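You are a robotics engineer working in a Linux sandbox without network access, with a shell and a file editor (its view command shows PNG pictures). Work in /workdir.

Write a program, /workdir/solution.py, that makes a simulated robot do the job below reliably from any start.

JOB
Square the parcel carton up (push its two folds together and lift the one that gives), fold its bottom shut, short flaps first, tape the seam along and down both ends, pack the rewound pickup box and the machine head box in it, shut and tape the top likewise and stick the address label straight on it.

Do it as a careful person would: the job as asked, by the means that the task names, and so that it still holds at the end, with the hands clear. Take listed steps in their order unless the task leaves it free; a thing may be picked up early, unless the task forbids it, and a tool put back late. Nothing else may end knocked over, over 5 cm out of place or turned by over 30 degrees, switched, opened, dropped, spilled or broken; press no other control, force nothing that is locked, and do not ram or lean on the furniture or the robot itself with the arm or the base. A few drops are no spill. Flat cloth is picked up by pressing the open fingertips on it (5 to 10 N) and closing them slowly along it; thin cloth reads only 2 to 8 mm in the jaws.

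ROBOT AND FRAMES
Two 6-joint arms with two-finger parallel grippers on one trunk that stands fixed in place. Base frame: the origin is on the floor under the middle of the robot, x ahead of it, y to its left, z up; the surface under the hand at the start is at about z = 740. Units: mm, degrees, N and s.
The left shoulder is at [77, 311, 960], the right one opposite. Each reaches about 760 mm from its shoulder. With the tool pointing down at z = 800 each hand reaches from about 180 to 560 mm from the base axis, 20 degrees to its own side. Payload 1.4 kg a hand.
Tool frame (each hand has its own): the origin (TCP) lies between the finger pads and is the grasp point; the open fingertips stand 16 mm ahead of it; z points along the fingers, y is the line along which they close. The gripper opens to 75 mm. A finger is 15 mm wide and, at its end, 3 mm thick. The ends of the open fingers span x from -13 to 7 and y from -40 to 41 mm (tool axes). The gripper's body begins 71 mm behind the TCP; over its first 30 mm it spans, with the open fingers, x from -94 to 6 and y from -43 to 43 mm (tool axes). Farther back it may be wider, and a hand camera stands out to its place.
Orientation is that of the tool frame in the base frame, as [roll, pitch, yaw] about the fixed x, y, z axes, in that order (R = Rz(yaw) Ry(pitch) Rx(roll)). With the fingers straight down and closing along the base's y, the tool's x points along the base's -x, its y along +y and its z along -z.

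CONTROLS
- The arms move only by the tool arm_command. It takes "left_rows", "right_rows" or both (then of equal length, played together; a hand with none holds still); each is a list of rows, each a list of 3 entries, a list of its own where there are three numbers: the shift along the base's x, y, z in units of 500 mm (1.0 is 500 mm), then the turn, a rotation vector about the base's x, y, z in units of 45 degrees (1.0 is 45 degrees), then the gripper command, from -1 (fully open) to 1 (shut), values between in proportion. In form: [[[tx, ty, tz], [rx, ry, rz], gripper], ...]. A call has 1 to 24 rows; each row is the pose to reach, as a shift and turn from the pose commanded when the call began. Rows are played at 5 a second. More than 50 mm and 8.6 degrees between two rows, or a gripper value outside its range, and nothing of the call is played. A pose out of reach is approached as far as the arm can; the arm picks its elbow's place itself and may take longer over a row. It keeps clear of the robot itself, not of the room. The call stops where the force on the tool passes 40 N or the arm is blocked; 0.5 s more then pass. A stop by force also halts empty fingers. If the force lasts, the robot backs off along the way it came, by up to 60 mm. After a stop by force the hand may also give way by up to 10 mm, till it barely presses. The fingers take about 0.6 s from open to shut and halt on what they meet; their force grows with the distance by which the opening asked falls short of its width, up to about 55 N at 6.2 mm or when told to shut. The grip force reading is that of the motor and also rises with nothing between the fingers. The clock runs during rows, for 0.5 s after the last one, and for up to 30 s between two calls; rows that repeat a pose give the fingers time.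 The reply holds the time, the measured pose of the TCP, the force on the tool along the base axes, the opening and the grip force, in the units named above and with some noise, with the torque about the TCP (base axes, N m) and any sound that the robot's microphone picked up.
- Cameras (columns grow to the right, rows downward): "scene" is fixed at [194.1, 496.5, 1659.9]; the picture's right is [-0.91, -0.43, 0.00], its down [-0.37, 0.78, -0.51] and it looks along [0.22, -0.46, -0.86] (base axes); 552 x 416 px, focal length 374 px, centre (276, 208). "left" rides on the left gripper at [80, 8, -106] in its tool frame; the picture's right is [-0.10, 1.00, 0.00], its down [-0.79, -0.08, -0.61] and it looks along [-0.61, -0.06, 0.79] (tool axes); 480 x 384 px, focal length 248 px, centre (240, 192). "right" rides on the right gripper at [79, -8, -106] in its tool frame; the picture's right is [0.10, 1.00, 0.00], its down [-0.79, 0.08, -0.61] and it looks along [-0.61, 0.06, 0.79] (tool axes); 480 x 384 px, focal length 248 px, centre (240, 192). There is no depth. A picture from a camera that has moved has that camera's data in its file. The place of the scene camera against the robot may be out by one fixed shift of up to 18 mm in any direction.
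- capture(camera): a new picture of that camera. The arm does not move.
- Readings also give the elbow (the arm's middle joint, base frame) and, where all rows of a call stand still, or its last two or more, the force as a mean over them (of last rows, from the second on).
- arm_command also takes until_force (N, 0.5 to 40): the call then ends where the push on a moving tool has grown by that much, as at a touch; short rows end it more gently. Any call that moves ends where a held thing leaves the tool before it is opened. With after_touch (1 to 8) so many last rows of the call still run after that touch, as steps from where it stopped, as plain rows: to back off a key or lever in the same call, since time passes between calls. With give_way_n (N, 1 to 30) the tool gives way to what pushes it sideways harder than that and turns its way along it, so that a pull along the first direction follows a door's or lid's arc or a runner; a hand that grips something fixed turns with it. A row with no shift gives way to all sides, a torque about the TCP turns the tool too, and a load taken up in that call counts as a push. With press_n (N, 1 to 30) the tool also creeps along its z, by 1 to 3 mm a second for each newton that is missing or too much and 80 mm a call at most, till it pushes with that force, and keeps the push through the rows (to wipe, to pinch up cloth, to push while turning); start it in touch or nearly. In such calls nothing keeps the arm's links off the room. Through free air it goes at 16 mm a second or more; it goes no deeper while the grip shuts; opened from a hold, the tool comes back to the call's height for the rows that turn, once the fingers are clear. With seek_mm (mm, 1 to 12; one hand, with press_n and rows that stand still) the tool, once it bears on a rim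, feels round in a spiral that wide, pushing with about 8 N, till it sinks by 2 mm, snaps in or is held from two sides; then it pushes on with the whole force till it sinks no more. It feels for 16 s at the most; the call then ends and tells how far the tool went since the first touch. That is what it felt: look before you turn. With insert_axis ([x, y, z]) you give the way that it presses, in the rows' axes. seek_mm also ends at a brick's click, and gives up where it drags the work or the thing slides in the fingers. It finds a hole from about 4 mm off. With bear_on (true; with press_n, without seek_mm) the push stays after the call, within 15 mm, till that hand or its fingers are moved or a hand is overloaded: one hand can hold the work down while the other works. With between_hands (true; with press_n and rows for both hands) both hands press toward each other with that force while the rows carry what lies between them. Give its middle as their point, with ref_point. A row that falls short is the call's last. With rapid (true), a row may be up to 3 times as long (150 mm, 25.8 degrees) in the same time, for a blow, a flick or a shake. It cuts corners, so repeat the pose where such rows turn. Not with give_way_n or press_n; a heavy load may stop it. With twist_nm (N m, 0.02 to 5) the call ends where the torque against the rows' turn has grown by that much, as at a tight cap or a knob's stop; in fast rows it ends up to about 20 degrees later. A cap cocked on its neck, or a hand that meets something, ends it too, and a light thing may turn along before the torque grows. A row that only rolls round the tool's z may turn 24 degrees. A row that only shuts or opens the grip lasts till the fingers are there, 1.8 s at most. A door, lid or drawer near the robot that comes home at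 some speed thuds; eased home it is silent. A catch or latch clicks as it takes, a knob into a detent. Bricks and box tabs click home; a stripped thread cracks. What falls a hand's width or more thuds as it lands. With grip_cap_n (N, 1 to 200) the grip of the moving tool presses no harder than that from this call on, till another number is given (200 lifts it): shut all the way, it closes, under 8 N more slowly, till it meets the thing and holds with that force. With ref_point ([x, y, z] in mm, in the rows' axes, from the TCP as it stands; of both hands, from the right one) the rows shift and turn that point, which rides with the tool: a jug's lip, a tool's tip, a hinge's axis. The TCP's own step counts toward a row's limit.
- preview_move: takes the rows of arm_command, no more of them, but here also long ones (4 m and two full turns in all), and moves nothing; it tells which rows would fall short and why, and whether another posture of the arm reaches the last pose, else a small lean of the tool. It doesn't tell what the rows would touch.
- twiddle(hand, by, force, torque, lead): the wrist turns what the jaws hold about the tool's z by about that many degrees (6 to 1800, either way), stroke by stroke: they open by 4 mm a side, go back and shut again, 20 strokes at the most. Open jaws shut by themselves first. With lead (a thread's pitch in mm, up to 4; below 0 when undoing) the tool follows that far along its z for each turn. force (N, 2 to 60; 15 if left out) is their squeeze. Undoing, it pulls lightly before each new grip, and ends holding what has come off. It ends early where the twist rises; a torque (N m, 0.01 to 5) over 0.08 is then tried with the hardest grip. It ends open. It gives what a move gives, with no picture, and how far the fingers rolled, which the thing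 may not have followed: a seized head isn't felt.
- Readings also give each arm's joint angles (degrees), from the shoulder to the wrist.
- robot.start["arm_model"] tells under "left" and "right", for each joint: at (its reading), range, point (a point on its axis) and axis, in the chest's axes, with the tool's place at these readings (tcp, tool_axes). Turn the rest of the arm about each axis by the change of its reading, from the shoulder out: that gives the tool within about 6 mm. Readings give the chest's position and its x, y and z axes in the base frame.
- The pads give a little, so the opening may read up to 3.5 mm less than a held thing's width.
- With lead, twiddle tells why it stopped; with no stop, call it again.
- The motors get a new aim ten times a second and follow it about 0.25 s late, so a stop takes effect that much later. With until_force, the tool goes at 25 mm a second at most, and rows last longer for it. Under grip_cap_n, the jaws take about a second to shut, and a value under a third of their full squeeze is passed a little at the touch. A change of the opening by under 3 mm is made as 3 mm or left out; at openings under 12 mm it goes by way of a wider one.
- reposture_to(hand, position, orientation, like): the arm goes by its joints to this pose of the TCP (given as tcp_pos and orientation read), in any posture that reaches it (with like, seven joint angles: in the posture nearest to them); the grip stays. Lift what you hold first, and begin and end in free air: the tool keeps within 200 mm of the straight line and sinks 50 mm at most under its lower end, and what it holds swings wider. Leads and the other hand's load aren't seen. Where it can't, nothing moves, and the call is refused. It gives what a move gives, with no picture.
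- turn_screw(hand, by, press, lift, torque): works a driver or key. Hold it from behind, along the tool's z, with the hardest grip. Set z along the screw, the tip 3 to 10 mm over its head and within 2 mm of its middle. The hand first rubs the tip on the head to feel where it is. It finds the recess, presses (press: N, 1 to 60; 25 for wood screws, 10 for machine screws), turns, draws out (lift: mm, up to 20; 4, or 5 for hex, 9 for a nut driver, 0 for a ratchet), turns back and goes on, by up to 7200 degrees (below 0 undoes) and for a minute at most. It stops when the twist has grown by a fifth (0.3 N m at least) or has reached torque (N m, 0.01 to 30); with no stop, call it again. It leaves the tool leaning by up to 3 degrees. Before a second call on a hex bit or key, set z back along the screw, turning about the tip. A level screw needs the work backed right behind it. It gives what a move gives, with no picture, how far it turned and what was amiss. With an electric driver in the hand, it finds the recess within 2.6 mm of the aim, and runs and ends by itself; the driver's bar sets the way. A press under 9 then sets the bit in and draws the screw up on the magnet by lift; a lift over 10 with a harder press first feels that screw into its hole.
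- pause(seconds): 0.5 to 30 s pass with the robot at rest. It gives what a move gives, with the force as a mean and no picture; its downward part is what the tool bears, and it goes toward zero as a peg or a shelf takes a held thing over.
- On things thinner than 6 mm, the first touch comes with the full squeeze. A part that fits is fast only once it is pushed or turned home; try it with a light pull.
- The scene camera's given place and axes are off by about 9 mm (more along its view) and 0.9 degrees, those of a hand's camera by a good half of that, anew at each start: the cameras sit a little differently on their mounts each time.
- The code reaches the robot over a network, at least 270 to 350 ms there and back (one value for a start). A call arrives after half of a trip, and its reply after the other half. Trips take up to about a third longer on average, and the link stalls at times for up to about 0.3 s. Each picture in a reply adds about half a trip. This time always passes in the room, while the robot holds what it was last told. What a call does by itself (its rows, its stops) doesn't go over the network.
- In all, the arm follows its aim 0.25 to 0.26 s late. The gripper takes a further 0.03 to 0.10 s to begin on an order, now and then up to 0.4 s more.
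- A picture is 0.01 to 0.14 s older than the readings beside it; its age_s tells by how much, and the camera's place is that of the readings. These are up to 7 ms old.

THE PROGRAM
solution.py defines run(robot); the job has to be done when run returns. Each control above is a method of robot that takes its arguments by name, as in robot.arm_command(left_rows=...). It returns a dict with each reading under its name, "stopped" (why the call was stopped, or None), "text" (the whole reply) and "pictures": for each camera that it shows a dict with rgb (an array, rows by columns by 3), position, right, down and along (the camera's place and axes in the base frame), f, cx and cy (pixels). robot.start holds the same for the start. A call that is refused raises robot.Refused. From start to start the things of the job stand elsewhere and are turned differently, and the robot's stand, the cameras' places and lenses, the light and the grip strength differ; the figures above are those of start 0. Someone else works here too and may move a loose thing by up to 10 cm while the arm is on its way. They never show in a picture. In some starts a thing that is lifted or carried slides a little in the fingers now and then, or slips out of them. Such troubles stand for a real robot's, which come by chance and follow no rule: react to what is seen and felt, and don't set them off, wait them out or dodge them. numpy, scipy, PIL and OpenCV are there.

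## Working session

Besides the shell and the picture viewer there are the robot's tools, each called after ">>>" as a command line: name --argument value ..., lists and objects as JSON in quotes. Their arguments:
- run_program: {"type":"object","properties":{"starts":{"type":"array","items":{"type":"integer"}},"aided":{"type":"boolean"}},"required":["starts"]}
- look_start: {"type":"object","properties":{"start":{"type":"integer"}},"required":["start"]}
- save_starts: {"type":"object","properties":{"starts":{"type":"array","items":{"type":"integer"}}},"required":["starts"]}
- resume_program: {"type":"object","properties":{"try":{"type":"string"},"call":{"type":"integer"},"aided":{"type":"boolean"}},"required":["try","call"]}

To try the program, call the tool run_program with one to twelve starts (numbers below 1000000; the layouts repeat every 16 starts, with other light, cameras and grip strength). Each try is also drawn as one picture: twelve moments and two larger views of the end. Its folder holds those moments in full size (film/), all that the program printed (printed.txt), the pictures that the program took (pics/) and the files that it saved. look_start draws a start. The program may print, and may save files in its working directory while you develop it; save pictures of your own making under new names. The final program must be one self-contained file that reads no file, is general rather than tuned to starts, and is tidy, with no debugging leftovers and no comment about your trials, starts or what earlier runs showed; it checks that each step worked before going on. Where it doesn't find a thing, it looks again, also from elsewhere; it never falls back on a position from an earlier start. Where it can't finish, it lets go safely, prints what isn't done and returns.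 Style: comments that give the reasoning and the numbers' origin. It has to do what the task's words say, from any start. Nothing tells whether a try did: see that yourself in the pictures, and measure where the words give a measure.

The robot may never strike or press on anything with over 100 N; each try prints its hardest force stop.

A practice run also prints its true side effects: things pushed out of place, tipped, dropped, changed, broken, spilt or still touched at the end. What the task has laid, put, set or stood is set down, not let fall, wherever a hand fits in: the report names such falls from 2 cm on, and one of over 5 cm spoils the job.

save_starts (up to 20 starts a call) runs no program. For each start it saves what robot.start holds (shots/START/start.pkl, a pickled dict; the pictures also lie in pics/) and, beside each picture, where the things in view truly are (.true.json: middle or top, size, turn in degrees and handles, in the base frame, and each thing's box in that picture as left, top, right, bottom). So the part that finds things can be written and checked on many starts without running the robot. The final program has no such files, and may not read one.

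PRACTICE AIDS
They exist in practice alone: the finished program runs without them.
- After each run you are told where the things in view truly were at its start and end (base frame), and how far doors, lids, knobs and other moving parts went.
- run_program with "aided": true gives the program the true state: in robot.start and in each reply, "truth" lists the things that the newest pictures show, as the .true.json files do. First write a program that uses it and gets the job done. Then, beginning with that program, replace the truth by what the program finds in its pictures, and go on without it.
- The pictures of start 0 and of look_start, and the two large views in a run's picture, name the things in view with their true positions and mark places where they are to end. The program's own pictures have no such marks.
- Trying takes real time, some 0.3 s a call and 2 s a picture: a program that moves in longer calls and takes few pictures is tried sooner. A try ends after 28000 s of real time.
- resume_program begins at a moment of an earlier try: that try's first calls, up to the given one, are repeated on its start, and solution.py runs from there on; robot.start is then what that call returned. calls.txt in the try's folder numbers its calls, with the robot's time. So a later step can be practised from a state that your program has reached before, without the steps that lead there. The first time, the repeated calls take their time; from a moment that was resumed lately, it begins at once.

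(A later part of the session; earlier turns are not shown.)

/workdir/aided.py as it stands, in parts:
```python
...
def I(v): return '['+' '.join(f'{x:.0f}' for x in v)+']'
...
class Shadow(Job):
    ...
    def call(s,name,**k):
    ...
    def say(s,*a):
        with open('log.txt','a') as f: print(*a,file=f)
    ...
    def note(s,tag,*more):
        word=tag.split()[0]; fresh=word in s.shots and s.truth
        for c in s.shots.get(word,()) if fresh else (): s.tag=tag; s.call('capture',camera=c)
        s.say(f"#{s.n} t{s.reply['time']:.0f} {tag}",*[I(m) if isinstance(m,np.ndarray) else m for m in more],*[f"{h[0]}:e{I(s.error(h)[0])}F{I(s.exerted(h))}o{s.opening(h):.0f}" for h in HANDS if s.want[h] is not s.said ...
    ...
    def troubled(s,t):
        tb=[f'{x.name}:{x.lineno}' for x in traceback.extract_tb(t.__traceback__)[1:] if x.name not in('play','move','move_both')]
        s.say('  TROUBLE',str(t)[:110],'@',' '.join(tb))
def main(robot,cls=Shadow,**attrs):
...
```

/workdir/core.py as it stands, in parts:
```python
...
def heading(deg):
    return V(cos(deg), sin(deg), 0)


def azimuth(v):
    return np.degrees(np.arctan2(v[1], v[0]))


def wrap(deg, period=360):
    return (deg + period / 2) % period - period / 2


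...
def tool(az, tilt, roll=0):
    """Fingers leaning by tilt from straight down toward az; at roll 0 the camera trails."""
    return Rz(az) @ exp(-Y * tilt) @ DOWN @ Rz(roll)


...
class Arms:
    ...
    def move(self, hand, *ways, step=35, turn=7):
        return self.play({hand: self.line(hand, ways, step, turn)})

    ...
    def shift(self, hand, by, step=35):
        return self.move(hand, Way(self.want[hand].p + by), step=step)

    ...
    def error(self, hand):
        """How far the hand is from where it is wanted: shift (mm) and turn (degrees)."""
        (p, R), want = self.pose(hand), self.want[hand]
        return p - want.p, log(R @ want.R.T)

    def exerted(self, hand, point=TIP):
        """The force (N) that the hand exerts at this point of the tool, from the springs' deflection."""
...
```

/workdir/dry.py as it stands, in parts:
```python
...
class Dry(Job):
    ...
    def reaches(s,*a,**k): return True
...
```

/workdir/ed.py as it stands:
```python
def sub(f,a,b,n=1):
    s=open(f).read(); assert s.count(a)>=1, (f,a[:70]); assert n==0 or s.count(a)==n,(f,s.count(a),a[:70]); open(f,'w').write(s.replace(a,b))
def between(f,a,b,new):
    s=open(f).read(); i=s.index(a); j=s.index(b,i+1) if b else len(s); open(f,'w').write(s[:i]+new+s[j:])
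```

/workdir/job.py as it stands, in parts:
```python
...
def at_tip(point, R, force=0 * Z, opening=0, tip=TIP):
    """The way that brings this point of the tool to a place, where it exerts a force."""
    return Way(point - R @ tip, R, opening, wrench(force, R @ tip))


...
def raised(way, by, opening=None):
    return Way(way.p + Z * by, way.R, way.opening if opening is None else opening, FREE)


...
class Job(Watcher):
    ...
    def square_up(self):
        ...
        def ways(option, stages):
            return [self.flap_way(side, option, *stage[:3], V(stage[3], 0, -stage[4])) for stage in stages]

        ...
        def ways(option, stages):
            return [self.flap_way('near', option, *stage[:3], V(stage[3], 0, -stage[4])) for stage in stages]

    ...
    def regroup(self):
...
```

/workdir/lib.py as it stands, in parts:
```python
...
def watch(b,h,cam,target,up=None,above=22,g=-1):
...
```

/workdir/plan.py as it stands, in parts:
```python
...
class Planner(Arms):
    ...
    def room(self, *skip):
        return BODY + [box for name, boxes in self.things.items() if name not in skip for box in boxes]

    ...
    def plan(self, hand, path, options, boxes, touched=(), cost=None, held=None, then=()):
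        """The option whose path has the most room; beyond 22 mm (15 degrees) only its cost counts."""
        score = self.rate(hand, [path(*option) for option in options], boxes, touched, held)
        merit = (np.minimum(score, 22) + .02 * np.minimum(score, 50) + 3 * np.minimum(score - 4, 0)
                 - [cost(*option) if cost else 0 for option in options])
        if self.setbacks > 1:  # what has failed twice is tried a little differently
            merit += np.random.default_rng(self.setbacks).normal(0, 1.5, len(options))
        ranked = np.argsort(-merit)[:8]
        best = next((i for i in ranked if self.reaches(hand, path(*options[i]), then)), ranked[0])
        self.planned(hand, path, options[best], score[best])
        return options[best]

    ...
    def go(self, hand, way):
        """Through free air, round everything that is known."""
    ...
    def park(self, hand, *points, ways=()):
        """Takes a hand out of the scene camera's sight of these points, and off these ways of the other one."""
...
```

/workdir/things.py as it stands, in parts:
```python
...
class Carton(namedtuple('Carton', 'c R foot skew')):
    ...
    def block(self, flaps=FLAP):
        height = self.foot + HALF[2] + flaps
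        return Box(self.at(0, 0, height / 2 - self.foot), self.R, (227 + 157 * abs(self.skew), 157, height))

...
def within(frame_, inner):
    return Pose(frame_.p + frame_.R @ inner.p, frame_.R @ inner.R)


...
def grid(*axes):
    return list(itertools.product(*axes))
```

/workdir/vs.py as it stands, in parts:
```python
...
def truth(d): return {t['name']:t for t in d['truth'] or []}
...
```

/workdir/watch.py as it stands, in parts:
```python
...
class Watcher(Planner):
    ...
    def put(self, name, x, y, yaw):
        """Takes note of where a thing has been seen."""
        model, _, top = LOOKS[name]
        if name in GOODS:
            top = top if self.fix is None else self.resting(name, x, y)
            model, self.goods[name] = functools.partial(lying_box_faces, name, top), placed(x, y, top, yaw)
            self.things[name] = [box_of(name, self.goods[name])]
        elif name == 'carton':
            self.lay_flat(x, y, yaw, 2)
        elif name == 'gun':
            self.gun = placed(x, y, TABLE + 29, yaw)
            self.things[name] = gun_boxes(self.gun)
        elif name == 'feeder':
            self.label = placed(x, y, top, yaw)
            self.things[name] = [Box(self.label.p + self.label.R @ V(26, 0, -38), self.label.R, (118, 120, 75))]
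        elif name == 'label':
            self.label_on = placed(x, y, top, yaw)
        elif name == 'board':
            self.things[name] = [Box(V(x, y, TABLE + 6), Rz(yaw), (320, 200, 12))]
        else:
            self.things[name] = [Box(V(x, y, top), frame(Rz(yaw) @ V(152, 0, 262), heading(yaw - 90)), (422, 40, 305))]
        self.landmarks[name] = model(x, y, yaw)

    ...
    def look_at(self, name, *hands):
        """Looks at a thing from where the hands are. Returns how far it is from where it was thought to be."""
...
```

```bash
cd /workdir; export OMP_NUM_THREADS=1; python - <<'EOF'
from ed import *
sub('plan.py',"best = next((i for i in ranked if self.reaches(hand, path(*options[i]), then)), ranked[0])","best = next((i for i in ranked if score[i] > -6 and self.reaches(hand, path(*options[i]), then)), ranked[0])")
sub('watch.py',"""            self.things[name] = [Box(self.label.p + self.label.R @ V(26, 0, -38), self.label.R, (118, 120, 75))]
""","""            self.things[name] = [Box(self.label.p + self.label.R @ V(26, 0, -38), self.label.R, (118, 120, 75))]
            self.things['overhang'] = [Box(self.label.p - self.label.R[:, 0] * 46, self.label.R, (34, 86, 14))]
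""")
EOF
cat > lab1.py <<'EOF'
"""dev: lays the label again and again on the lying tube"""
from aided import *
import job, watch, eyes
GRIPS={0:('left',90,70,-90),1:('left',45,58,-90),5:('right',-60,58,90),10:('left',60,45,-90),12:('right',-45,58,90),4:('right',-30,58,90),2:('left',-30,70,90),3:('left',0,58,90)}
class Lab(Shadow):
    def work(s,step=None):
        k=int(os.getcwd().split('start')[-1]); hand,skew,tilt,roll=GRIPS[k%16]; side=20*(k//16%2)
        for _ in range(6):
            if s.carton: break
            try: s.square_up()
            except Trouble as t: s.troubled(t); s.regroup()
        tube_=s.carton; az=azimuth(tube_.R[:,0]); top=tube_.c[2]+HALF[1]+CARD/2
        real=[tube_.block()]; eyes.ON_PARCEL=watch.ON_PARCEL=top
        def grip(tilt,back=0):
            tip=V(-43-6.5*abs(sin(skew)),-np.clip(skew/60,-1,1)*side,0)-heading(skew)*back
            return Pose(*at_tip(tip,tool(skew,tilt,roll))[:2])
        def target(along,off,turn): return Pose(V(*tube_.c[:2],top)+heading(az)*along+heading(az+90)*off,Rz(az+turn))
        def laying(goal,tilt,course):
            lay=within(goal,grip(tilt)); return [Way(lay.p+Z*up+goal.R[:,0]*on,lay.R,0,FREE) for up,on in course]
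        OLD=[(85,15),(55,15),(25,4),(8,0)]; NEW=[(95,75),(50,50),(14,20),(6,0)]; MID=[(90,40),(50,30),(16,10),(6,0)]
        s.park(OTHER[hand],tube_.c,s.label.p,ways=[Way(*within(s.label,grip(tilt)),30)])
        s.go(hand,Way(*within(s.label,grip(tilt,45)),30)); s.look_at('feeder',hand)
        s.move(hand,Way(*within(s.label,grip(tilt,45)),30),Way(*within(s.label,grip(tilt)),30),step=10); s.grip(hand,0)
        s.shift(hand,-s.label.R[:,0]*30+Z*50,step=6); s.things.pop('overhang'); s.landmarks.pop('feeder',None); s.note('peeled')
        s.say('LABEL',hand,skew,tilt,roll,'side',side,'top',round(top),s.truth['address label'])
        corners=np.array(grid((-57,57),(-38,38),(0,)))-np.outer([0,0,1,1],Z*80)
        cycles=[(80,NEW),(80,MID),(70,NEW),(70,MID),(58,NEW),(80,OLD),(70,OLD),(80,NEW)]
        for n,(lt,course) in enumerate(cycles):
            def path(*o):
                w=laying(target(*o),lt,course); return [w[0],raised(w[-1],6)]
            try: o=s.plan(hand,path,grid((-45,0,45),(-75,-40,0,40,75),range(0,360,15)),s.room('carton'),real,lambda along,off,turn:abs(wrap(turn,90))/15)
            except Trouble as t: s.troubled(t); continue
            goal=target(*o); ways=laying(goal,lt,course); hold=grip(lt)
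            s.park(OTHER[hand],goal.p,ways=ways[::3]) if n==0 else None
            s.carries[hand]=(corners-hold.p)@hold.R,np.zeros(4)
            try: s.go(hand,ways[0])
            except Trouble as t: s.troubled(t); continue
            s.carries[hand]=None; s.move(hand,*ways[1:],step=8)
            s.goal=goal; s.tag='lay'; s.call('capture',camera='scene'); L=s.truth['address label']
            d=(np.array(L['centre'])-goal.p)@goal.R
            s.say(f"RES n{s.n} tilt{lt} {'NEW' if course is NEW else 'MID' if course is MID else 'OLD'} yaw{wrap(L['yaw']-azimuth(goal.R[:,0]),90):.1f} d{I(d[:2])} z{I(np.array(L['foot_top_z'])-top)} e{I(s.error(hand)[0])} F{I(s.exerted(hand))}")
            if n<len(cycles)-1: s.move(hand,*ways[::-1],step=10)
        s.grip(hand,14); s.shift(hand,-ways[-1].R[:,2]*V(1,1,0)*30,step=6); s.shift(hand,Z*50,step=20)
        s.tag='free'; s.call('capture',camera='scene'); L=s.truth['address label']
        s.say(f"RES free yaw{wrap(L['yaw']-azimuth(goal.R[:,0]),90):.1f} d{I(((np.array(L['centre'])-goal.p)@goal.R)[:2])} z{I(np.array(L['foot_top_z'])-top)}")
EOF
cat > solution.py <<'EOF'
import os, sys
os.environ['OMP_NUM_THREADS'] = '1'
sys.path.insert(0, '/workdir')
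from lab1 import *
def run(robot): main(robot, Lab)
EOF
python -c "import lab1"
```

```text
(no output)
```

>>> run_program --starts '[0,16,5,21,10,26,12,28,1,3]' --aided true

```text
start 0: the program ran to its end; ended at 298 s after 133 calls; force stops 0; side effects: parcel label is still touched; picture: runs/098_start0/film.png
truly, at the start (base frame, mm): rewound pickup box middle [609.0, 105.0, 772.0], turned -174.0 degrees; parcel carton inside top [478.0, -128.0, 818.0], turned -108.0 degrees; machine head box middle [600.0, 195.0, 769.0], turned -174.0 degrees; address label middle [450.0, 135.0, 827.0], turned 96.0 degrees; parcel carton back bottom flap middle [390.0, -257.0, 751.0], turned to 0.0 degrees (shut 90.0, open 0.0); parcel carton front bottom flap middle [436.0, -114.0, 742.0], turned to 0.0 degrees (shut 90.0, open 0.0); parcel carton left bottom flap middle [450.0, -82.0, 748.0], turned to 0.0 degrees (shut 90.0, open 0.0); parcel carton back wall middle [474.0, -284.0, 751.0], turned to 178.0 degrees (shut 90.0, open 0.0); parcel carton left wall middle [531.0, -108.0, 748.0], turned to 2.0 degrees (shut 90.0, open 0.0); label feeder middle [424.0, 132.0, 789.0], turned 96.0 degrees; parcel carton back top flap middle [559.0, -311.0, 751.0], turned to 0.0 degrees (shut 90.0, open 0.0); parcel carton front top flap middle [605.0, -169.0, 742.0], turned to 0.0 degrees (shut 90.0, open 0.0); parcel carton left top flap middle [612.0, -134.0, 748.0], turned to 0.0 degrees (shut 90.0, open 0.0); olive work board middle [517.0, 141.0, 746.0], turned 96.0 degrees
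truly, at the end (base frame, mm): parcel carton middle [538.0, -183.0, 742.0], turned -92.0 degrees; rewound pickup box middle [609.0, 105.0, 772.0], turned -174.0 degrees; machine head box middle [600.0, 195.0, 769.0], turned -174.0 degrees; address label middle [436.0, -134.0, 926.0], turned 173.0 degrees; parcel carton back bottom flap middle [449.0, -202.0, 893.0], turned to 1.6 degrees (shut 90.0, open 0.0); parcel carton left bottom flap middle [457.0, -78.0, 818.0], turned to -2.7 degrees (shut 90.0, open 0.0); parcel carton back wall middle [537.0, -205.0, 894.0], turned to 98.8 degrees (shut 90.0, open 0.0); parcel carton left wall middle [542.0, -82.0, 818.0], turned to 81.2 degrees (shut 90.0, open 0.0); parcel carton front bottom flap middle [449.0, -180.0, 743.0], turned to 1.3 degrees (shut 90.0, open 0.0); parcel carton back top flap middle [626.0, -209.0, 894.0], turned to 0.1 degrees (shut 90.0, open 0.0); parcel carton left top flap middle [627.0, -85.0, 818.0], turned to 0.0 degrees (shut 90.0, open 0.0); parcel carton right bottom flap middle [449.0, -303.0, 817.0], turned to -0.0 degrees (shut 90.0, open 0.0); label feeder middle [420.0, 135.0, 789.0], turned 92.0 degrees; parcel carton right wall middle [534.0, -306.0, 818.0], turned to 81.2 degrees (shut 90.0, open 0.0); olive work board middle [517.0, 141.0, 746.0], turned 96.0 degrees; red tape gun middle [528.0, -541.0, 769.0], turned -5.0 degrees
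truly, parts that move: parcel carton back bottom flap turns from 90 (shut) to 0 (open) degrees: 0 at the start, -9.5 to 2.7 on the way, 1.6 at the end; parcel carton front bottom flap turns from 90 (shut) to 0 (open) degrees: 0 at the start, 0 to 1.4 on the way, 1.3 at the end; parcel carton left bottom flap turns from 90 (shut) to 0 (open) degrees: 0 at the start, -2.7 to 3.1 on the way, -2.7 at the end; parcel carton back wall turns from 90 (shut) to 0 (open) degrees: 178 at the start, 45 to 178 on the way, 98.8 at the end; parcel carton left wall turns from 90 (shut) to 0 (open) degrees: 2 at the start, 2 to 135 on the way, 81.2 at the end; parcel carton back top flap turns from 90 (shut) to 0 (open) degrees: 0 at the start, 0 to 0.1 on the way, 0.1 at the end; parcel carton front top flap turns from 90 (shut) to 0 (open) degrees: 0 at the start, 0 to 0 on the way, 0 at the end; parcel carton left top flap turns from 90 (shut) to 0 (open) degrees: 0 at the start, 0 to 0 on the way, 0 at the end
done

start 16: the program ran to its end; ended at 300 s after 132 calls; force stops 0; side effects: parcel label is still touched; picture: runs/098_start16/film.png
truly, at the start (base frame, mm): rewound pickup box middle [609.0, 105.0, 772.0], turned -174.0 degrees; parcel carton inside top [478.0, -128.0, 818.0], turned -108.0 degrees; machine head box middle [600.0, 195.0, 769.0], turned -174.0 degrees; address label middle [450.0, 135.0, 827.0], turned 96.0 degrees; parcel carton front bottom flap middle [436.0, -114.0, 742.0], turned to 0.0 degrees (shut 90.0, open 0.0); parcel carton left bottom flap middle [450.0, -82.0, 748.0], turned to 0.0 degrees (shut 90.0, open 0.0); parcel carton back bottom flap middle [390.0, -257.0, 751.0], turned to 0.0 degrees (shut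 90.0, open 0.0); label feeder middle [424.0, 132.0, 789.0], turned 96.0 degrees; parcel carton left wall middle [531.0, -108.0, 748.0], turned to 2.0 degrees (shut 90.0, open 0.0); parcel carton back wall middle [474.0, -284.0, 751.0], turned to 178.0 degrees (shut 90.0, open 0.0); olive work board middle [517.0, 141.0, 746.0], turned 96.0 degrees; parcel carton left top flap middle [612.0, -134.0, 748.0], turned to 0.0 degrees (shut 90.0, open 0.0); parcel carton front top flap middle [605.0, -169.0, 742.0], turned to 0.0 degrees (shut 90.0, open 0.0)
truly, at the end (base frame, mm): parcel carton middle [477.0, -74.0, 748.0], turned -51.0 degrees; rewound pickup box middle [609.0, 105.0, 772.0], turned -174.0 degrees; parcel carton inside top [444.0, -105.0, 824.0], turned -51.0 degrees; machine head box middle [600.0, 195.0, 769.0], turned -174.0 degrees; address label middle [421.0, -111.0, 921.0], turned 164.0 degrees; parcel carton left bottom flap middle [356.0, -62.0, 825.0], turned to 1.3 degrees (shut 90.0, open 0.0); parcel carton left wall middle [421.0, -8.0, 827.0], turned to 73.0 degrees (shut 90.0, open 0.0); parcel carton back bottom flap middle [438.0, -171.0, 892.0], turned to -0.8 degrees (shut 90.0, open 0.0); parcel carton back wall middle [507.0, -114.0, 893.0], turned to 107.0 degrees (shut 90.0, open 0.0); parcel carton left top flap middle [487.0, 46.0, 828.0], turned to 0.0 degrees (shut 90.0, open 0.0); parcel carton back top flap middle [576.0, -58.0, 894.0], turned to 0.1 degrees (shut 90.0, open 0.0); parcel carton front bottom flap middle [408.0, -130.0, 748.0], turned to 1.3 degrees (shut 90.0, open 0.0); parcel carton right bottom flap middle [497.0, -234.0, 813.0], turned to 0.3 degrees (shut 90.0, open 0.0); parcel carton right wall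 middle [563.0, -180.0, 814.0], turned to 73.0 degrees (shut 90.0, open 0.0); label feeder middle [423.0, 133.0, 789.0], turned 94.0 degrees; parcel carton front top flap middle [545.0, -17.0, 750.0], turned to 1.1 degrees (shut 90.0, open 0.0)
truly, parts that move: parcel carton front bottom flap turns from 90 (shut) to 0 (open) degrees: 0 at the start, 0 to 1.3 on the way, 1.3 at the end; parcel carton left bottom flap turns from 90 (shut) to 0 (open) degrees: 0 at the start, 0 to 8.2 on the way, 1.3 at the end; parcel carton back bottom flap turns from 90 (shut) to 0 (open) degrees: 0 at the start, -4.4 to 0 on the way, -0.8 at the end; parcel carton left wall turns from 90 (shut) to 0 (open) degrees: 2 at the start, 2 to 135 on the way, 73 at the end; parcel carton back wall turns from 90 (shut) to 0 (open) degrees: 178 at the start, 45 to 178 on the way, 107 at the end; parcel carton left top flap turns from 90 (shut) to 0 (open) degrees: 0 at the start, 0 to 0 on the way, 0 at the end; parcel carton front top flap turns from 90 (shut) to 0 (open) degrees: 0 at the start, 0 to 1.1 on the way, 1.1 at the end; parcel carton back top flap turns from 90 (shut) to 0 (open) degrees: 0 at the start, 0 to 0.1 on the way, 0.1 at the end
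done

start 5: the program ran to its end; ended at 183 s after 85 calls; force stops 0; side effects: none; picture: runs/098_start5/film.png
truly, at the start (base frame, mm): rewound pickup box middle [504.0, 95.0, 772.0], turned 162.0 degrees; parcel carton inside top [418.0, -137.0, 818.0], turned -86.0 degrees; machine head box middle [531.0, 181.0, 769.0], turned 162.0 degrees; address label middle [370.0, 186.0, 827.0], turned 72.0 degrees; parcel carton left bottom flap middle [375.0, -105.0, 748.0], turned to 0.0 degrees (shut 90.0, open 0.0); parcel carton front bottom flap middle [374.0, -141.0, 742.0], turned to 0.0 degrees (shut 90.0, open 0.0); parcel carton back bottom flap middle [386.0, -290.0, 751.0], turned to 0.0 degrees (shut 90.0, open 0.0); parcel carton left wall middle [460.0, -99.0, 748.0], turned to 2.0 degrees (shut 90.0, open 0.0); parcel carton back wall middle [474.0, -283.0, 751.0], turned to 178.0 degrees (shut 90.0, open 0.0); parcel carton left top flap middle [545.0, -92.0, 748.0], turned to 0.0 degrees (shut 90.0, open 0.0); parcel carton front top flap middle [551.0, -127.0, 742.0], turned to 0.0 degrees (shut 90.0, open 0.0); parcel carton back top flap middle [563.0, -276.0, 751.0], turned to 0.0 degrees (shut 90.0, open 0.0); label feeder middle [345.0, 194.0, 789.0], turned 72.0 degrees; olive work board middle [434.0, 165.0, 746.0], turned 72.0 degrees
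truly, at the end (base frame, mm): parcel carton middle [462.0, -165.0, 742.0], turned -90.0 degrees; rewound pickup box middle [504.0, 95.0, 772.0], turned 162.0 degrees; parcel carton inside top [417.0, -165.0, 818.0], turned -90.0 degrees; machine head box middle [531.0, 181.0, 769.0], turned 162.0 degrees; address label middle [372.0, 187.0, 827.0], turned 72.0 degrees; olive work board middle [434.0, 165.0, 746.0], turned 72.0 degrees; label feeder middle [345.0, 194.0, 789.0], turned 72.0 degrees; parcel carton left wall middle [462.0, -61.0, 819.0], turned to 84.5 degrees (shut 90.0, open 0.0); parcel carton left bottom flap middle [377.0, -60.0, 819.0], turned to 0.0 degrees (shut 90.0, open 0.0); parcel carton left top flap middle [547.0, -62.0, 818.0], turned to 1.3 degrees (shut 90.0, open 0.0); parcel carton front bottom flap middle [373.0, -165.0, 742.0], turned to 0.1 degrees (shut 90.0, open 0.0); parcel carton back wall middle [462.0, -180.0, 895.0], turned to 95.5 degrees (shut 90.0, open 0.0); parcel carton back bottom flap middle [373.0, -179.0, 895.0], turned to 0.4 degrees (shut 90.0, open 0.0); parcel carton back top flap middle [551.0, -180.0, 895.0], turned to 0.0 degrees (shut 90.0, open 0.0); parcel carton right bottom flap middle [377.0, -284.0, 818.0], turned to -0.0 degrees (shut 90.0, open 0.0)
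truly, parts that move: parcel carton left bottom flap turns from 90 (shut) to 0 (open) degrees: 0 at the start, 0 to 0 on the way, 0 at the end; parcel carton front bottom flap turns from 90 (shut) to 0 (open) degrees: 0 at the start, 0 to 0.1 on the way, 0.1 at the end; parcel carton back bottom flap turns from 90 (shut) to 0 (open) degrees: 0 at the start, 0 to 0.4 on the way, 0.4 at the end; parcel carton left wall turns from 90 (shut) to 0 (open) degrees: 2 at the start, 2 to 135 on the way, 84.5 at the end; parcel carton back wall turns from 90 (shut) to 0 (open) degrees: 178 at the start, 45 to 178 on the way, 95.5 at the end; parcel carton left top flap turns from 90 (shut) to 0 (open) degrees: 0 at the start, 0 to 1.5 on the way, 1.3 at the end; parcel carton front top flap turns from 90 (shut) to 0 (open) degrees: 0 at the start, 0 to 0.2 on the way, 0.2 at the end; parcel carton back top flap turns from 90 (shut) to 0 (open) degrees: 0 at the start, 0 to 0 on the way, 0 at the end
failed in survey

start 21: the program ran to its end; ended at 287 s after 119 calls; force stops 0; side effects: parcel label is still touched; picture: runs/098_start21/film.png
truly, at the start (base frame, mm): parcel carton middle [463.0, -134.0, 742.0], turned -86.0 degrees; rewound pickup box middle [504.0, 95.0, 772.0], turned 162.0 degrees; parcel carton inside top [418.0, -137.0, 818.0], turned -86.0 degrees; machine head box middle [532.0, 181.0, 769.0], turned 162.0 degrees; address label middle [370.0, 185.0, 827.0], turned 72.0 degrees; label feeder middle [345.0, 193.0, 789.0], turned 72.0 degrees; parcel carton left bottom flap middle [375.0, -105.0, 748.0], turned to 0.0 degrees (shut 90.0, open 0.0); parcel carton front bottom flap middle [374.0, -141.0, 742.0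], turned to 0.0 degrees (shut 90.0, open 0.0); parcel carton back bottom flap middle [386.0, -290.0, 751.0], turned to 0.0 degrees (shut 90.0, open 0.0); parcel carton left wall middle [460.0, -99.0, 748.0], turned to 2.0 degrees (shut 90.0, open 0.0); olive work board middle [434.0, 165.0, 746.0], turned 72.0 degrees; parcel carton back wall middle [474.0, -283.0, 751.0], turned to 178.0 degrees (shut 90.0, open 0.0); parcel carton left top flap middle [545.0, -92.0, 748.0], turned to 0.0 degrees (shut 90.0, open 0.0); parcel carton front top flap middle [551.0, -127.0, 742.0], turned to 0.0 degrees (shut 90.0, open 0.0); parcel carton back top flap middle [563.0, -277.0, 751.0], turned to 0.0 degrees (shut 90.0, open 0.0)
truly, at the end (base frame, mm): parcel carton middle [483.0, -201.0, 742.0], turned -99.0 degrees; rewound pickup box middle [504.0, 95.0, 772.0], turned 162.0 degrees; parcel carton inside top [439.0, -194.0, 818.0], turned -99.0 degrees; machine head box middle [532.0, 181.0, 769.0], turned 162.0 degrees; address label middle [540.0, -277.0, 924.0], turned -6.0 degrees; parcel carton back wall middle [473.0, -266.0, 880.0], turned to 116.1 degrees (shut 90.0, open 0.0); parcel carton back top flap middle [560.0, -281.0, 880.0], turned to 0.1 degrees (shut 90.0, open 0.0); parcel carton back bottom flap middle [385.0, -251.0, 880.0], turned to 0.6 degrees (shut 90.0, open 0.0); parcel carton right wall middle [460.0, -344.0, 810.0], turned to 64.0 degrees (shut 90.0, open 0.0); parcel carton right top flap middle [543.0, -358.0, 810.0], turned to -0.0 degrees (shut 90.0, open 0.0); parcel carton right bottom flap middle [376.0, -329.0, 810.0], turned to 1.2 degrees (shut 90.0, open 0.0); parcel carton left wall middle [496.0, -123.0, 812.0], turned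 to 64.0 degrees (shut 90.0, open 0.0); parcel carton left top flap middle [580.0, -137.0, 812.0], turned to 0.0 degrees (shut 90.0, open 0.0); label feeder middle [346.0, 193.0, 789.0], turned 72.0 degrees; parcel carton left bottom flap middle [413.0, -109.0, 812.0], turned to -1.2 degrees (shut 90.0, open 0.0); parcel carton front bottom flap middle [396.0, -187.0, 743.0], turned to 1.2 degrees (shut 90.0, open 0.0)
truly, parts that move: parcel carton left bottom flap turns from 90 (shut) to 0 (open) degrees: 0 at the start, -1.4 to 0 on the way, -1.2 at the end; parcel carton front bottom flap turns from 90 (shut) to 0 (open) degrees: 0 at the start, 0 to 7.9 on the way, 1.2 at the end; parcel carton back bottom flap turns from 90 (shut) to 0 (open) degrees: 0 at the start, 0 to 0.6 on the way, 0.6 at the end; parcel carton left wall turns from 90 (shut) to 0 (open) degrees: 2 at the start, 2 to 135 on the way, 64 at the end; parcel carton back wall turns from 90 (shut) to 0 (open) degrees: 178 at the start, 45 to 178 on the way, 116.1 at the end; parcel carton left top flap turns from 90 (shut) to 0 (open) degrees: 0 at the start, 0 to 0 on the way, 0 at the end; parcel carton front top flap turns from 90 (shut) to 0 (open) degrees: 0 at the start, 0 to 0 on the way, 0 at the end; parcel carton back top flap turns from 90 (shut) to 0 (open) degrees: 0 at the start, 0 to 1.3 on the way, 0.1 at the end
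done

start 10: the program ran to its end; ended at 373 s after 158 calls; force stops 0; side effects: none; picture: runs/098_start10/film.png
truly, at the start (base frame, mm): rewound pickup box middle [610.0, 256.0, 772.0], turned -147.0 degrees; parcel carton inside top [360.0, -75.0, 818.0], turned -86.0 degrees; machine head box middle [561.0, 332.0, 769.0], turned -147.0 degrees; address label middle [456.0, 210.0, 827.0], turned 123.0 degrees; parcel carton left bottom flap middle [317.0, -43.0, 748.0], turned to 0.0 degrees (shut 90.0, open 0.0); parcel carton front bottom flap middle [316.0, -78.0, 742.0], turned to 0.0 degrees (shut 90.0, open 0.0); parcel carton back bottom flap middle [327.0, -228.0, 751.0], turned to 0.0 degrees (shut 90.0, open 0.0); parcel carton left wall middle [402.0, -36.0, 748.0], turned to 2.0 degrees (shut 90.0, open 0.0); parcel carton right bottom flap middle [334.0, -262.0, 744.0], turned to -0.0 degrees (shut 90.0, open 0.0); parcel carton back wall middle [416.0, -221.0, 751.0], turned to 178.0 degrees (shut 90.0, open 0.0); parcel carton right wall middle [419.0, -256.0, 744.0], turned to 2.0 degrees (shut 90.0, open 0.0); parcel carton left top flap middle [486.0, -30.0, 748.0], turned to 0.0 degrees (shut 90.0, open 0.0); parcel carton front top flap middle [493.0, -65.0, 742.0], turned to 0.0 degrees (shut 90.0, open 0.0); parcel carton back top flap middle [504.0, -214.0, 751.0], turned to 0.0 degrees (shut 90.0, open 0.0); parcel carton right top flap middle [503.0, -249.0, 744.0], turned to -0.0 degrees (shut 90.0, open 0.0); label feeder middle [434.0, 195.0, 789.0], turned 123.0 degrees
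truly, at the end (base frame, mm): parcel carton middle [459.0, -118.0, 742.0], turned -83.0 degrees; rewound pickup box middle [610.0, 256.0, 772.0], turned -147.0 degrees; machine head box middle [561.0, 332.0, 769.0], turned -147.0 degrees; address label middle [453.0, 208.0, 827.0], turned 122.0 degrees; parcel carton back bottom flap middle [372.0, -144.0, 894.0], turned to 1.0 degrees (shut 90.0, open 0.0); parcel carton left bottom flap middle [361.0, -25.0, 818.0], turned to 0.0 degrees (shut 90.0, open 0.0); parcel carton back wall middle [461.0, -134.0, 895.0], turned to 96.1 degrees (shut 90.0, open 0.0); parcel carton left wall middle [446.0, -15.0, 818.0], turned to 83.9 degrees (shut 90.0, open 0.0); parcel carton front bottom flap middle [370.0, -129.0, 742.0], turned to 0.1 degrees (shut 90.0, open 0.0); parcel carton back top flap middle [549.0, -123.0, 895.0], turned to 0.0 degrees (shut 90.0, open 0.0); parcel carton left top flap middle [530.0, -4.0, 818.0], turned to 0.0 degrees (shut 90.0, open 0.0); parcel carton right bottom flap middle [389.0, -247.0, 818.0], turned to -0.1 degrees (shut 90.0, open 0.0); parcel carton right wall middle [473.0, -237.0, 818.0], turned to 83.9 degrees (shut 90.0, open 0.0); label feeder middle [432.0, 196.0, 789.0], turned 122.0 degrees; parcel carton right top flap middle [558.0, -226.0, 818.0], turned to 0.0 degrees (shut 90.0, open 0.0); red tape gun middle [376.0, -521.0, 769.0], turned -3.0 degrees
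truly, parts that move: parcel carton left bottom flap turns from 90 (shut) to 0 (open) degrees: 0 at the start, 0 to 0 on the way, 0 at the end; parcel carton front bottom flap turns from 90 (shut) to 0 (open) degrees: 0 at the start, 0 to 0.2 on the way, 0.1 at the end; parcel carton back bottom flap turns from 90 (shut) to 0 (open) degrees: 0 at the start, 0 to 1 on the way, 1 at the end; parcel carton left wall turns from 90 (shut) to 0 (open) degrees: 2 at the start, 2 to 135 on the way, 83.9 at the end; parcel carton right bottom flap turns from 90 (shut) to 0 (open) degrees: -0 at the start, -0.1 to -0 on the way, -0.1 at the end; parcel carton back wall turns from 90 (shut) to 0 (open) degrees: 178 at the start, 45 to 178 on the way, 96.1 at the end; parcel carton right wall turns from 90 (shut) to 0 (open) degrees: 2 at the start, 2 to 135 on the way, 83.9 at the end; parcel carton left top flap turns from 90 (shut) to 0 (open) degrees: 0 at the start, 0 to 0 on the way, 0 at the end
done

start 26: the program ran to its end; ended at 341 s after 147 calls; force stops 0; side effects: parcel label is still touched; parcel front bottom is still touched; picture: runs/098_start26/film.png
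truly, at the start (base frame, mm): parcel carton middle [404.0, -71.0, 742.0], turned -86.0 degrees; rewound pickup box middle [610.0, 256.0, 772.0], turned -147.0 degrees; parcel carton inside top [360.0, -75.0, 818.0], turned -86.0 degrees; machine head box middle [561.0, 332.0, 769.0], turned -147.0 degrees; address label middle [456.0, 210.0, 827.0], turned 123.0 degrees; parcel carton left bottom flap middle [317.0, -43.0, 748.0], turned to 0.0 degrees (shut 90.0, open 0.0); parcel carton front bottom flap middle [316.0, -78.0, 742.0], turned to 0.0 degrees (shut 90.0, open 0.0); parcel carton left wall middle [402.0, -36.0, 748.0], turned to 2.0 degrees (shut 90.0, open 0.0); parcel carton back bottom flap middle [327.0, -228.0, 751.0], turned to 0.0 degrees (shut 90.0, open 0.0); parcel carton back wall middle [416.0, -221.0, 751.0], turned to 178.0 degrees (shut 90.0, open 0.0); parcel carton left top flap middle [486.0, -30.0, 748.0], turned to 0.0 degrees (shut 90.0, open 0.0); parcel carton front top flap middle [493.0, -65.0, 742.0], turned to 0.0 degrees (shut 90.0, open 0.0); parcel carton back top flap middle [504.0, -214.0, 751.0], turned to 0.0 degrees (shut 90.0, open 0.0); label feeder middle [434.0, 195.0, 789.0], turned 123.0 degrees; carton leaflet middle [722.0, -218.0, 873.0], turned -85.0 degrees; olive work board middle [512.0, 246.0, 746.0], turned 123.0 degrees
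truly, at the end (base frame, mm): parcel carton middle [312.0, -39.0, 801.0], turned -49.0 degrees; rewound pickup box middle [610.0, 256.0, 772.0], turned -147.0 degrees; parcel carton inside top [305.0, -99.0, 866.0], turned -49.0 degrees; machine head box middle [561.0, 332.0, 769.0], turned -147.0 degrees; address label middle [397.0, -10.0, 924.0], turned 167.0 degrees; parcel carton left top flap middle [363.0, 31.0, 882.0], turned to 1.1 degrees (shut 90.0, open 0.0); parcel carton left wall middle [299.0, -24.0, 883.0], turned to 47.5 degrees (shut 90.0, open 0.0); parcel carton front top flap middle [379.0, 19.0, 802.0], turned to 1.3 degrees (shut 90.0, open 0.0); parcel carton back bottom flap middle [341.0, -208.0, 843.0], turned to 0.4 degrees (shut 90.0, open 0.0); parcel carton left bottom flap middle [235.0, -80.0, 883.0], turned to 0.9 degrees (shut 90.0, open 0.0); parcel carton back top flap middle [475.0, -92.0, 842.0], turned to 0.5 degrees (shut 90.0, open 0.0); parcel carton back wall middle [408.0, -150.0, 843.0], turned to 132.5 degrees (shut 90.0, open 0.0); label feeder middle [434.0, 196.0, 789.0], turned 123.0 degrees; parcel carton front bottom flap middle [245.0, -98.0, 802.0], turned to 1.2 degrees (shut 90.0, open 0.0); parcel carton right bottom flap middle [357.0, -221.0, 760.0], turned to -0.5 degrees (shut 90.0, open 0.0); parcel carton right top flap middle [485.0, -109.0, 761.0], turned to 0.9 degrees (shut 90.0, open 0.0)
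truly, parts that move: parcel carton left bottom flap turns from 90 (shut) to 0 (open) degrees: 0 at the start, 0 to 0.9 on the way, 0.9 at the end; parcel carton front bottom flap turns from 90 (shut) to 0 (open) degrees: 0 at the start, 0 to 6.9 on the way, 1.2 at the end; parcel carton left wall turns from 90 (shut) to 0 (open) degrees: 2 at the start, 2 to 135 on the way, 47.5 at the end; parcel carton back bottom flap turns from 90 (shut) to 0 (open) degrees: 0 at the start, 0 to 0.5 on the way, 0.4 at the end; parcel carton back wall turns from 90 (shut) to 0 (open) degrees: 178 at the start, 45 to 178 on the way, 132.5 at the end; parcel carton left top flap turns from 90 (shut) to 0 (open) degrees: 0 at the start, 0 to 5.8 on the way, 1.1 at the end; parcel carton front top flap turns from 90 (shut) to 0 (open) degrees: 0 at the start, 0 to 4.7 on the way, 1.3 at the end; parcel carton back top flap turns from 90 (shut) to 0 (open) degrees: 0 at the start, -2.5 to 3 on the way, 0.5 at the end
done

start 12: the program ran to its end; ended at 303 s after 131 calls; force stops 0; side effects: none; picture: runs/098_start12/film.png
truly, at the start (base frame, mm): rewound pickup box middle [421.0, -23.0, 772.0], turned 131.0 degrees; parcel carton inside top [343.0, -240.0, 818.0], turned -90.0 degrees; machine head box middle [490.0, 36.0, 769.0], turned 131.0 degrees; address label middle [354.0, 124.0, 827.0], turned 41.0 degrees; parcel carton left bottom flap middle [303.0, -205.0, 748.0], turned to 0.0 degrees (shut 90.0, open 0.0); parcel carton front bottom flap middle [299.0, -240.0, 742.0], turned to 0.0 degrees (shut 90.0, open 0.0); parcel carton left wall middle [388.0, -205.0, 748.0], turned to 2.0 degrees (shut 90.0, open 0.0); parcel carton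 back bottom flap middle [299.0, -390.0, 751.0], turned to 0.0 degrees (shut 90.0, open 0.0); parcel carton back wall middle [388.0, -390.0, 751.0], turned to 178.0 degrees (shut 90.0, open 0.0); parcel carton left top flap middle [473.0, -205.0, 748.0], turned to 0.0 degrees (shut 90.0, open 0.0); parcel carton front top flap middle [477.0, -240.0, 742.0], turned to 0.0 degrees (shut 90.0, open 0.0); parcel carton back top flap middle [477.0, -390.0, 751.0], turned to 0.0 degrees (shut 90.0, open 0.0); label feeder middle [337.0, 143.0, 789.0], turned 41.0 degrees; olive work board middle [398.0, 73.0, 746.0], turned 41.0 degrees; carton leaflet middle [728.0, -310.0, 873.0], turned -90.0 degrees; red tape gun middle [428.0, -630.0, 769.0], turned 0.0 degrees
truly, at the end (base frame, mm): parcel carton middle [356.0, -245.0, 742.0], turned -79.0 degrees; rewound pickup box middle [421.0, -23.0, 772.0], turned 131.0 degrees; parcel carton inside top [312.0, -253.0, 818.0], turned -79.0 degrees; machine head box middle [490.0, 36.0, 769.0], turned 131.0 degrees; address label middle [360.0, 129.0, 827.0], turned 40.0 degrees; parcel carton back wall middle [364.0, -285.0, 890.0], turned to 106.0 degrees (shut 90.0, open 0.0); parcel carton right wall middle [381.0, -375.0, 815.0], turned to 74.0 degrees (shut 90.0, open 0.0); parcel carton back top flap middle [451.0, -268.0, 890.0], turned to 0.0 degrees (shut 90.0, open 0.0); parcel carton back bottom flap middle [276.0, -302.0, 890.0], turned to 0.0 degrees (shut 90.0, open 0.0); parcel carton right top flap middle [464.0, -359.0, 815.0], turned to -0.0 degrees (shut 90.0, open 0.0); parcel carton right bottom flap middle [298.0, -391.0, 815.0], turned to -1.3 degrees (shut 90.0, open 0.0); parcel carton left wall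 middle [339.0, -155.0, 816.0], turned to 74.0 degrees (shut 90.0, open 0.0); label feeder middle [337.0, 143.0, 789.0], turned 41.0 degrees; parcel carton front bottom flap middle [269.0, -261.0, 742.0], turned to 0.5 degrees (shut 90.0, open 0.0); parcel carton left top flap middle [422.0, -139.0, 816.0], turned to 0.3 degrees (shut 90.0, open 0.0); parcel carton left bottom flap middle [256.0, -172.0, 816.0], turned to 1.3 degrees (shut 90.0, open 0.0)
truly, parts that move: parcel carton left bottom flap turns from 90 (shut) to 0 (open) degrees: 0 at the start, 0 to 1.5 on the way, 1.3 at the end; parcel carton front bottom flap turns from 90 (shut) to 0 (open) degrees: 0 at the start, 0 to 0.5 on the way, 0.5 at the end; parcel carton left wall turns from 90 (shut) to 0 (open) degrees: 2 at the start, 2 to 135 on the way, 74 at the end; parcel carton back bottom flap turns from 90 (shut) to 0 (open) degrees: 0 at the start, 0 to 0 on the way, 0 at the end; parcel carton back wall turns from 90 (shut) to 0 (open) degrees: 178 at the start, 45 to 178 on the way, 106 at the end; parcel carton left top flap turns from 90 (shut) to 0 (open) degrees: 0 at the start, 0 to 0.3 on the way, 0.3 at the end; parcel carton front top flap turns from 90 (shut) to 0 (open) degrees: 0 at the start, 0 to 0.1 on the way, 0.1 at the end; parcel carton back top flap turns from 90 (shut) to 0 (open) degrees: 0 at the start, 0 to 0 on the way, 0 at the end
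done

start 28: the program ran to its end; ended at 282 s after 126 calls; force stops 0; side effects: parcel label is still touched; picture: runs/098_start28/film.png
truly, at the start (base frame, mm): rewound pickup box middle [421.0, -23.0, 772.0], turned 131.0 degrees; parcel carton inside top [343.0, -240.0, 818.0], turned -90.0 degrees; machine head box middle [490.0, 36.0, 769.0], turned 131.0 degrees; address label middle [354.0, 124.0, 827.0], turned 41.0 degrees; parcel carton back bottom flap middle [299.0, -390.0, 751.0], turned to 0.0 degrees (shut 90.0, open 0.0); parcel carton back wall middle [388.0, -390.0, 751.0], turned to 178.0 degrees (shut 90.0, open 0.0); parcel carton front bottom flap middle [299.0, -240.0, 742.0], turned to 0.0 degrees (shut 90.0, open 0.0); parcel carton left bottom flap middle [303.0, -205.0, 748.0], turned to 0.0 degrees (shut 90.0, open 0.0); parcel carton left wall middle [388.0, -205.0, 748.0], turned to 2.0 degrees (shut 90.0, open 0.0); parcel carton back top flap middle [477.0, -390.0, 751.0], turned to 0.0 degrees (shut 90.0, open 0.0); parcel carton front top flap middle [477.0, -240.0, 742.0], turned to 0.0 degrees (shut 90.0, open 0.0); parcel carton left top flap middle [473.0, -205.0, 748.0], turned to 0.0 degrees (shut 90.0, open 0.0); label feeder middle [337.0, 143.0, 789.0], turned 41.0 degrees; red tape gun middle [428.0, -630.0, 769.0], turned 0.0 degrees; olive work board middle [398.0, 73.0, 746.0], turned 41.0 degrees; carton leaflet middle [728.0, -310.0, 873.0], turned -90.0 degrees
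truly, at the end (base frame, mm): parcel carton middle [358.0, -237.0, 742.0], turned -86.0 degrees; rewound pickup box middle [421.0, -23.0, 772.0], turned 131.0 degrees; parcel carton inside top [314.0, -240.0, 818.0], turned -86.0 degrees; machine head box middle [490.0, 36.0, 769.0], turned 131.0 degrees; address label middle [345.0, -319.0, 928.0], turned -2.0 degrees; parcel carton back bottom flap middle [275.0, -312.0, 878.0], turned to 1.6 degrees (shut 90.0, open 0.0); parcel carton back wall middle [363.0, -306.0, 879.0], turned to 117.5 degrees (shut 90.0, open 0.0); parcel carton right bottom flap middle [284.0, -389.0, 809.0], turned to 0.6 degrees (shut 90.0, open 0.0); parcel carton right wall middle [369.0, -383.0, 809.0], turned to 62.5 degrees (shut 90.0, open 0.0); parcel carton back top flap middle [452.0, -299.0, 878.0], turned to 0.7 degrees (shut 90.0, open 0.0); parcel carton right top flap middle [454.0, -377.0, 809.0], turned to -0.0 degrees (shut 90.0, open 0.0); parcel carton front bottom flap middle [270.0, -243.0, 742.0], turned to 0.6 degrees (shut 90.0, open 0.0); parcel carton left bottom flap middle [268.0, -166.0, 811.0], turned to 0.0 degrees (shut 90.0, open 0.0); parcel carton left wall middle [353.0, -160.0, 811.0], turned to 62.5 degrees (shut 90.0, open 0.0); label feeder middle [337.0, 143.0, 789.0], turned 41.0 degrees; parcel carton front top flap middle [447.0, -231.0, 742.0], turned to 0.8 degrees (shut 90.0, open 0.0)
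truly, parts that move: parcel carton back bottom flap turns from 90 (shut) to 0 (open) degrees: 0 at the start, 0 to 2.4 on the way, 1.6 at the end; parcel carton back wall turns from 90 (shut) to 0 (open) degrees: 178 at the start, 45 to 178 on the way, 117.5 at the end; parcel carton front bottom flap turns from 90 (shut) to 0 (open) degrees: 0 at the start, 0 to 0.8 on the way, 0.6 at the end; parcel carton left bottom flap turns from 90 (shut) to 0 (open) degrees: 0 at the start, 0 to 0 on the way, 0 at the end; parcel carton left wall turns from 90 (shut) to 0 (open) degrees: 2 at the start, 2 to 135 on the way, 62.5 at the end; parcel carton back top flap turns from 90 (shut) to 0 (open) degrees: 0 at the start, 0 to 0.8 on the way, 0.7 at the end; parcel carton front top flap turns from 90 (shut) to 0 (open) degrees: 0 at the start, 0 to 0.8 on the way, 0.8 at the end; parcel carton left top flap turns from 90 (shut) to 0 (open) degrees: 0 at the start, 0 to 0.5 on the way, 0.5 at the end
done

start 1: the program ran to its end; ended at 274 s after 121 calls; force stops 0; side effects: parcel label is still touched; picture: runs/098_start1/film.png
truly, at the start (base frame, mm): rewound pickup box middle [526.0, 109.0, 772.0], turned -144.0 degrees; parcel carton inside top [356.0, -224.0, 818.0], turned -83.0 degrees; machine head box middle [473.0, 182.0, 769.0], turned -144.0 degrees; address label middle [374.0, 55.0, 827.0], turned 126.0 degrees; parcel carton left bottom flap middle [311.0, -195.0, 748.0], turned to 0.0 degrees (shut 90.0, open 0.0); parcel carton left wall middle [395.0, -184.0, 748.0], turned to 2.0 degrees (shut 90.0, open 0.0); parcel carton front bottom flap middle [312.0, -230.0, 742.0], turned to 0.0 degrees (shut 90.0,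 open 0.0); parcel carton left top flap middle [480.0, -173.0, 748.0], turned to 0.0 degrees (shut 90.0, open 0.0); parcel carton front top flap middle [488.0, -207.0, 742.0], turned to 0.0 degrees (shut 90.0, open 0.0); parcel carton back bottom flap middle [331.0, -379.0, 751.0], turned to 0.0 degrees (shut 90.0, open 0.0); parcel carton back wall middle [419.0, -367.0, 751.0], turned to 178.0 degrees (shut 90.0, open 0.0); label feeder middle [353.0, 40.0, 789.0], turned 126.0 degrees; parcel carton back top flap middle [507.0, -356.0, 751.0], turned to 0.0 degrees (shut 90.0, open 0.0); olive work board middle [428.0, 94.0, 746.0], turned 126.0 degrees; carton leaflet middle [738.0, -289.0, 873.0], turned -91.0 degrees
truly, at the end (base frame, mm): parcel carton middle [450.0, -217.0, 743.0], turned -109.0 degrees; rewound pickup box middle [526.0, 109.0, 772.0], turned -144.0 degrees; machine head box middle [473.0, 182.0, 769.0], turned -144.0 degrees; address label middle [396.0, -145.0, 919.0], turned -171.0 degrees; parcel carton back bottom flap middle [365.0, -179.0, 893.0], turned to 1.5 degrees (shut 90.0, open 0.0); parcel carton left bottom flap middle [406.0, -80.0, 818.0], turned to 1.6 degrees (shut 90.0, open 0.0); parcel carton back wall middle [449.0, -208.0, 896.0], turned to 87.1 degrees (shut 90.0, open 0.0); parcel carton left wall middle [486.0, -107.0, 820.0], turned to 92.9 degrees (shut 90.0, open 0.0); label feeder middle [353.0, 40.0, 789.0], turned 126.0 degrees; parcel carton right bottom flap middle [332.0, -290.0, 818.0], turned to 0.4 degrees (shut 90.0, open 0.0); parcel carton back top flap middle [533.0, -237.0, 898.0], turned to 0.7 degrees (shut 90.0, open 0.0); parcel carton right wall middle [412.0, -318.0, 820.0], turned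 to 92.9 degrees (shut 90.0, open 0.0); parcel carton front bottom flap middle [366.0, -187.0, 742.0], turned to 1.4 degrees (shut 90.0, open 0.0); parcel carton left top flap middle [567.0, -135.0, 822.0], turned to 0.0 degrees (shut 90.0, open 0.0); parcel carton right top flap middle [493.0, -346.0, 822.0], turned to -0.0 degrees (shut 90.0, open 0.0); olive work board middle [428.0, 94.0, 746.0], turned 126.0 degrees
truly, parts that move: parcel carton left bottom flap turns from 90 (shut) to 0 (open) degrees: 0 at the start, 0 to 6.9 on the way, 1.6 at the end; parcel carton left wall turns from 90 (shut) to 0 (open) degrees: 2 at the start, 2 to 135 on the way, 92.9 at the end; parcel carton front bottom flap turns from 90 (shut) to 0 (open) degrees: 0 at the start, 0 to 1.7 on the way, 1.4 at the end; parcel carton left top flap turns from 90 (shut) to 0 (open) degrees: 0 at the start, 0 to 0 on the way, 0 at the end; parcel carton front top flap turns from 90 (shut) to 0 (open) degrees: 0 at the start, 0 to 0.2 on the way, 0.2 at the end; parcel carton back bottom flap turns from 90 (shut) to 0 (open) degrees: 0 at the start, -3.4 to 2.6 on the way, 1.5 at the end; parcel carton back wall turns from 90 (shut) to 0 (open) degrees: 178 at the start, 45 to 178 on the way, 87.1 at the end; parcel carton back top flap turns from 90 (shut) to 0 (open) degrees: 0 at the start, 0 to 0.7 on the way, 0.7 at the end
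done

start 3: the program ran to its end; ended at 286 s after 130 calls; force stops 0; side effects: parcel label is still touched; picture: runs/098_start3/film.png
truly, at the start (base frame, mm): parcel carton middle [375.0, -42.0, 742.0], turned -99.0 degrees; rewound pickup box middle [441.0, 300.0, 772.0], turned 10.0 degrees; parcel carton inside top [331.0, -35.0, 818.0], turned -99.0 degrees; machine head box middle [458.0, 211.0, 769.0], turned 10.0 degrees; address label middle [602.0, 283.0, 827.0], turned -80.0 degrees; parcel carton front bottom flap middle [288.0, -28.0, 742.0], turned to 0.0 degrees (shut 90.0, open 0.0); parcel carton left bottom flap middle [297.0, 6.0, 748.0], turned to 0.0 degrees (shut 90.0, open 0.0); parcel carton left wall middle [381.0, -7.0, 748.0], turned to 2.0 degrees (shut 90.0, open 0.0); parcel carton back bottom flap middle [264.0, -176.0, 751.0], turned to 0.0 degrees (shut 90.0, open 0.0); parcel carton back wall middle [352.0, -190.0, 751.0], turned to 178.0 degrees (shut 90.0, open 0.0); parcel carton front top flap middle [463.0, -56.0, 742.0], turned to 0.0 degrees (shut 90.0, open 0.0); parcel carton left top flap middle [465.0, -20.0, 748.0], turned to 0.0 degrees (shut 90.0, open 0.0); parcel carton back top flap middle [439.0, -204.0, 751.0], turned to 0.0 degrees (shut 90.0, open 0.0); olive work board middle [536.0, 271.0, 746.0], turned -80.0 degrees; label feeder middle [628.0, 288.0, 789.0], turned -80.0 degrees; red tape gun middle [434.0, -450.0, 769.0], turned -22.0 degrees
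truly, at the end (base frame, mm): parcel carton middle [438.0, 77.0, 771.0], turned -49.0 degrees; rewound pickup box middle [442.0, 300.0, 772.0], turned 10.0 degrees; machine head box middle [458.0, 211.0, 769.0], turned 10.0 degrees; address label middle [369.0, 50.0, 923.0], turned -168.0 degrees; parcel carton left wall middle [404.0, 113.0, 850.0], turned to 54.2 degrees (shut 90.0, open 0.0); parcel carton left bottom flap middle [340.0, 57.0, 846.0], turned to 1.3 degrees (shut 90.0, open 0.0); parcel carton left top flap middle [468.0, 168.0, 853.0], turned to 0.0 degrees (shut 90.0, open 0.0); parcel carton front bottom flap middle [371.0, 19.0, 769.0], turned to 1.3 degrees (shut 90.0, open 0.0); parcel carton back wall middle [512.0, -13.0, 870.0], turned to 125.8 degrees (shut 90.0, open 0.0); parcel carton back bottom flap middle [444.0, -71.0, 867.0], turned to 0.6 degrees (shut 90.0, open 0.0); parcel carton front top flap middle [506.0, 135.0, 775.0], turned to 1.3 degrees (shut 90.0, open 0.0); parcel carton back top flap middle [579.0, 45.0, 873.0], turned to 0.0 degrees (shut 90.0, open 0.0); parcel carton right bottom flap middle [481.0, -104.0, 789.0], turned to -0.0 degrees (shut 90.0, open 0.0); parcel carton right wall middle [546.0, -49.0, 792.0], turned to 54.2 degrees (shut 90.0, open 0.0); olive work board middle [536.0, 271.0, 746.0], turned -80.0 degrees; red tape gun middle [434.0, -450.0, 769.0], turned -22.0 degrees
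truly, parts that move: parcel carton front bottom flap turns from 90 (shut) to 0 (open) degrees: 0 at the start, 0 to 1.7 on the way, 1.3 at the end; parcel carton left bottom flap turns from 90 (shut) to 0 (open) degrees: 0 at the start, 0 to 4.1 on the way, 1.3 at the end; parcel carton left wall turns from 90 (shut) to 0 (open) degrees: 2 at the start, 2 to 135 on the way, 54.2 at the end; parcel carton back bottom flap turns from 90 (shut) to 0 (open) degrees: 0 at the start, -1.3 to 0.6 on the way, 0.6 at the end; parcel carton back wall turns from 90 (shut) to 0 (open) degrees: 178 at the start, 45 to 178 on the way, 125.8 at the end; parcel carton front top flap turns from 90 (shut) to 0 (open) degrees: 0 at the start, 0 to 1.3 on the way, 1.3 at the end; parcel carton left top flap turns from 90 (shut) to 0 (open) degrees: 0 at the start, 0 to 0 on the way, 0 at the end; parcel carton back top flap turns from 90 (shut) to 0 (open) degrees: 0 at the start, 0 to 0 on the way, 0 at the end
done
```

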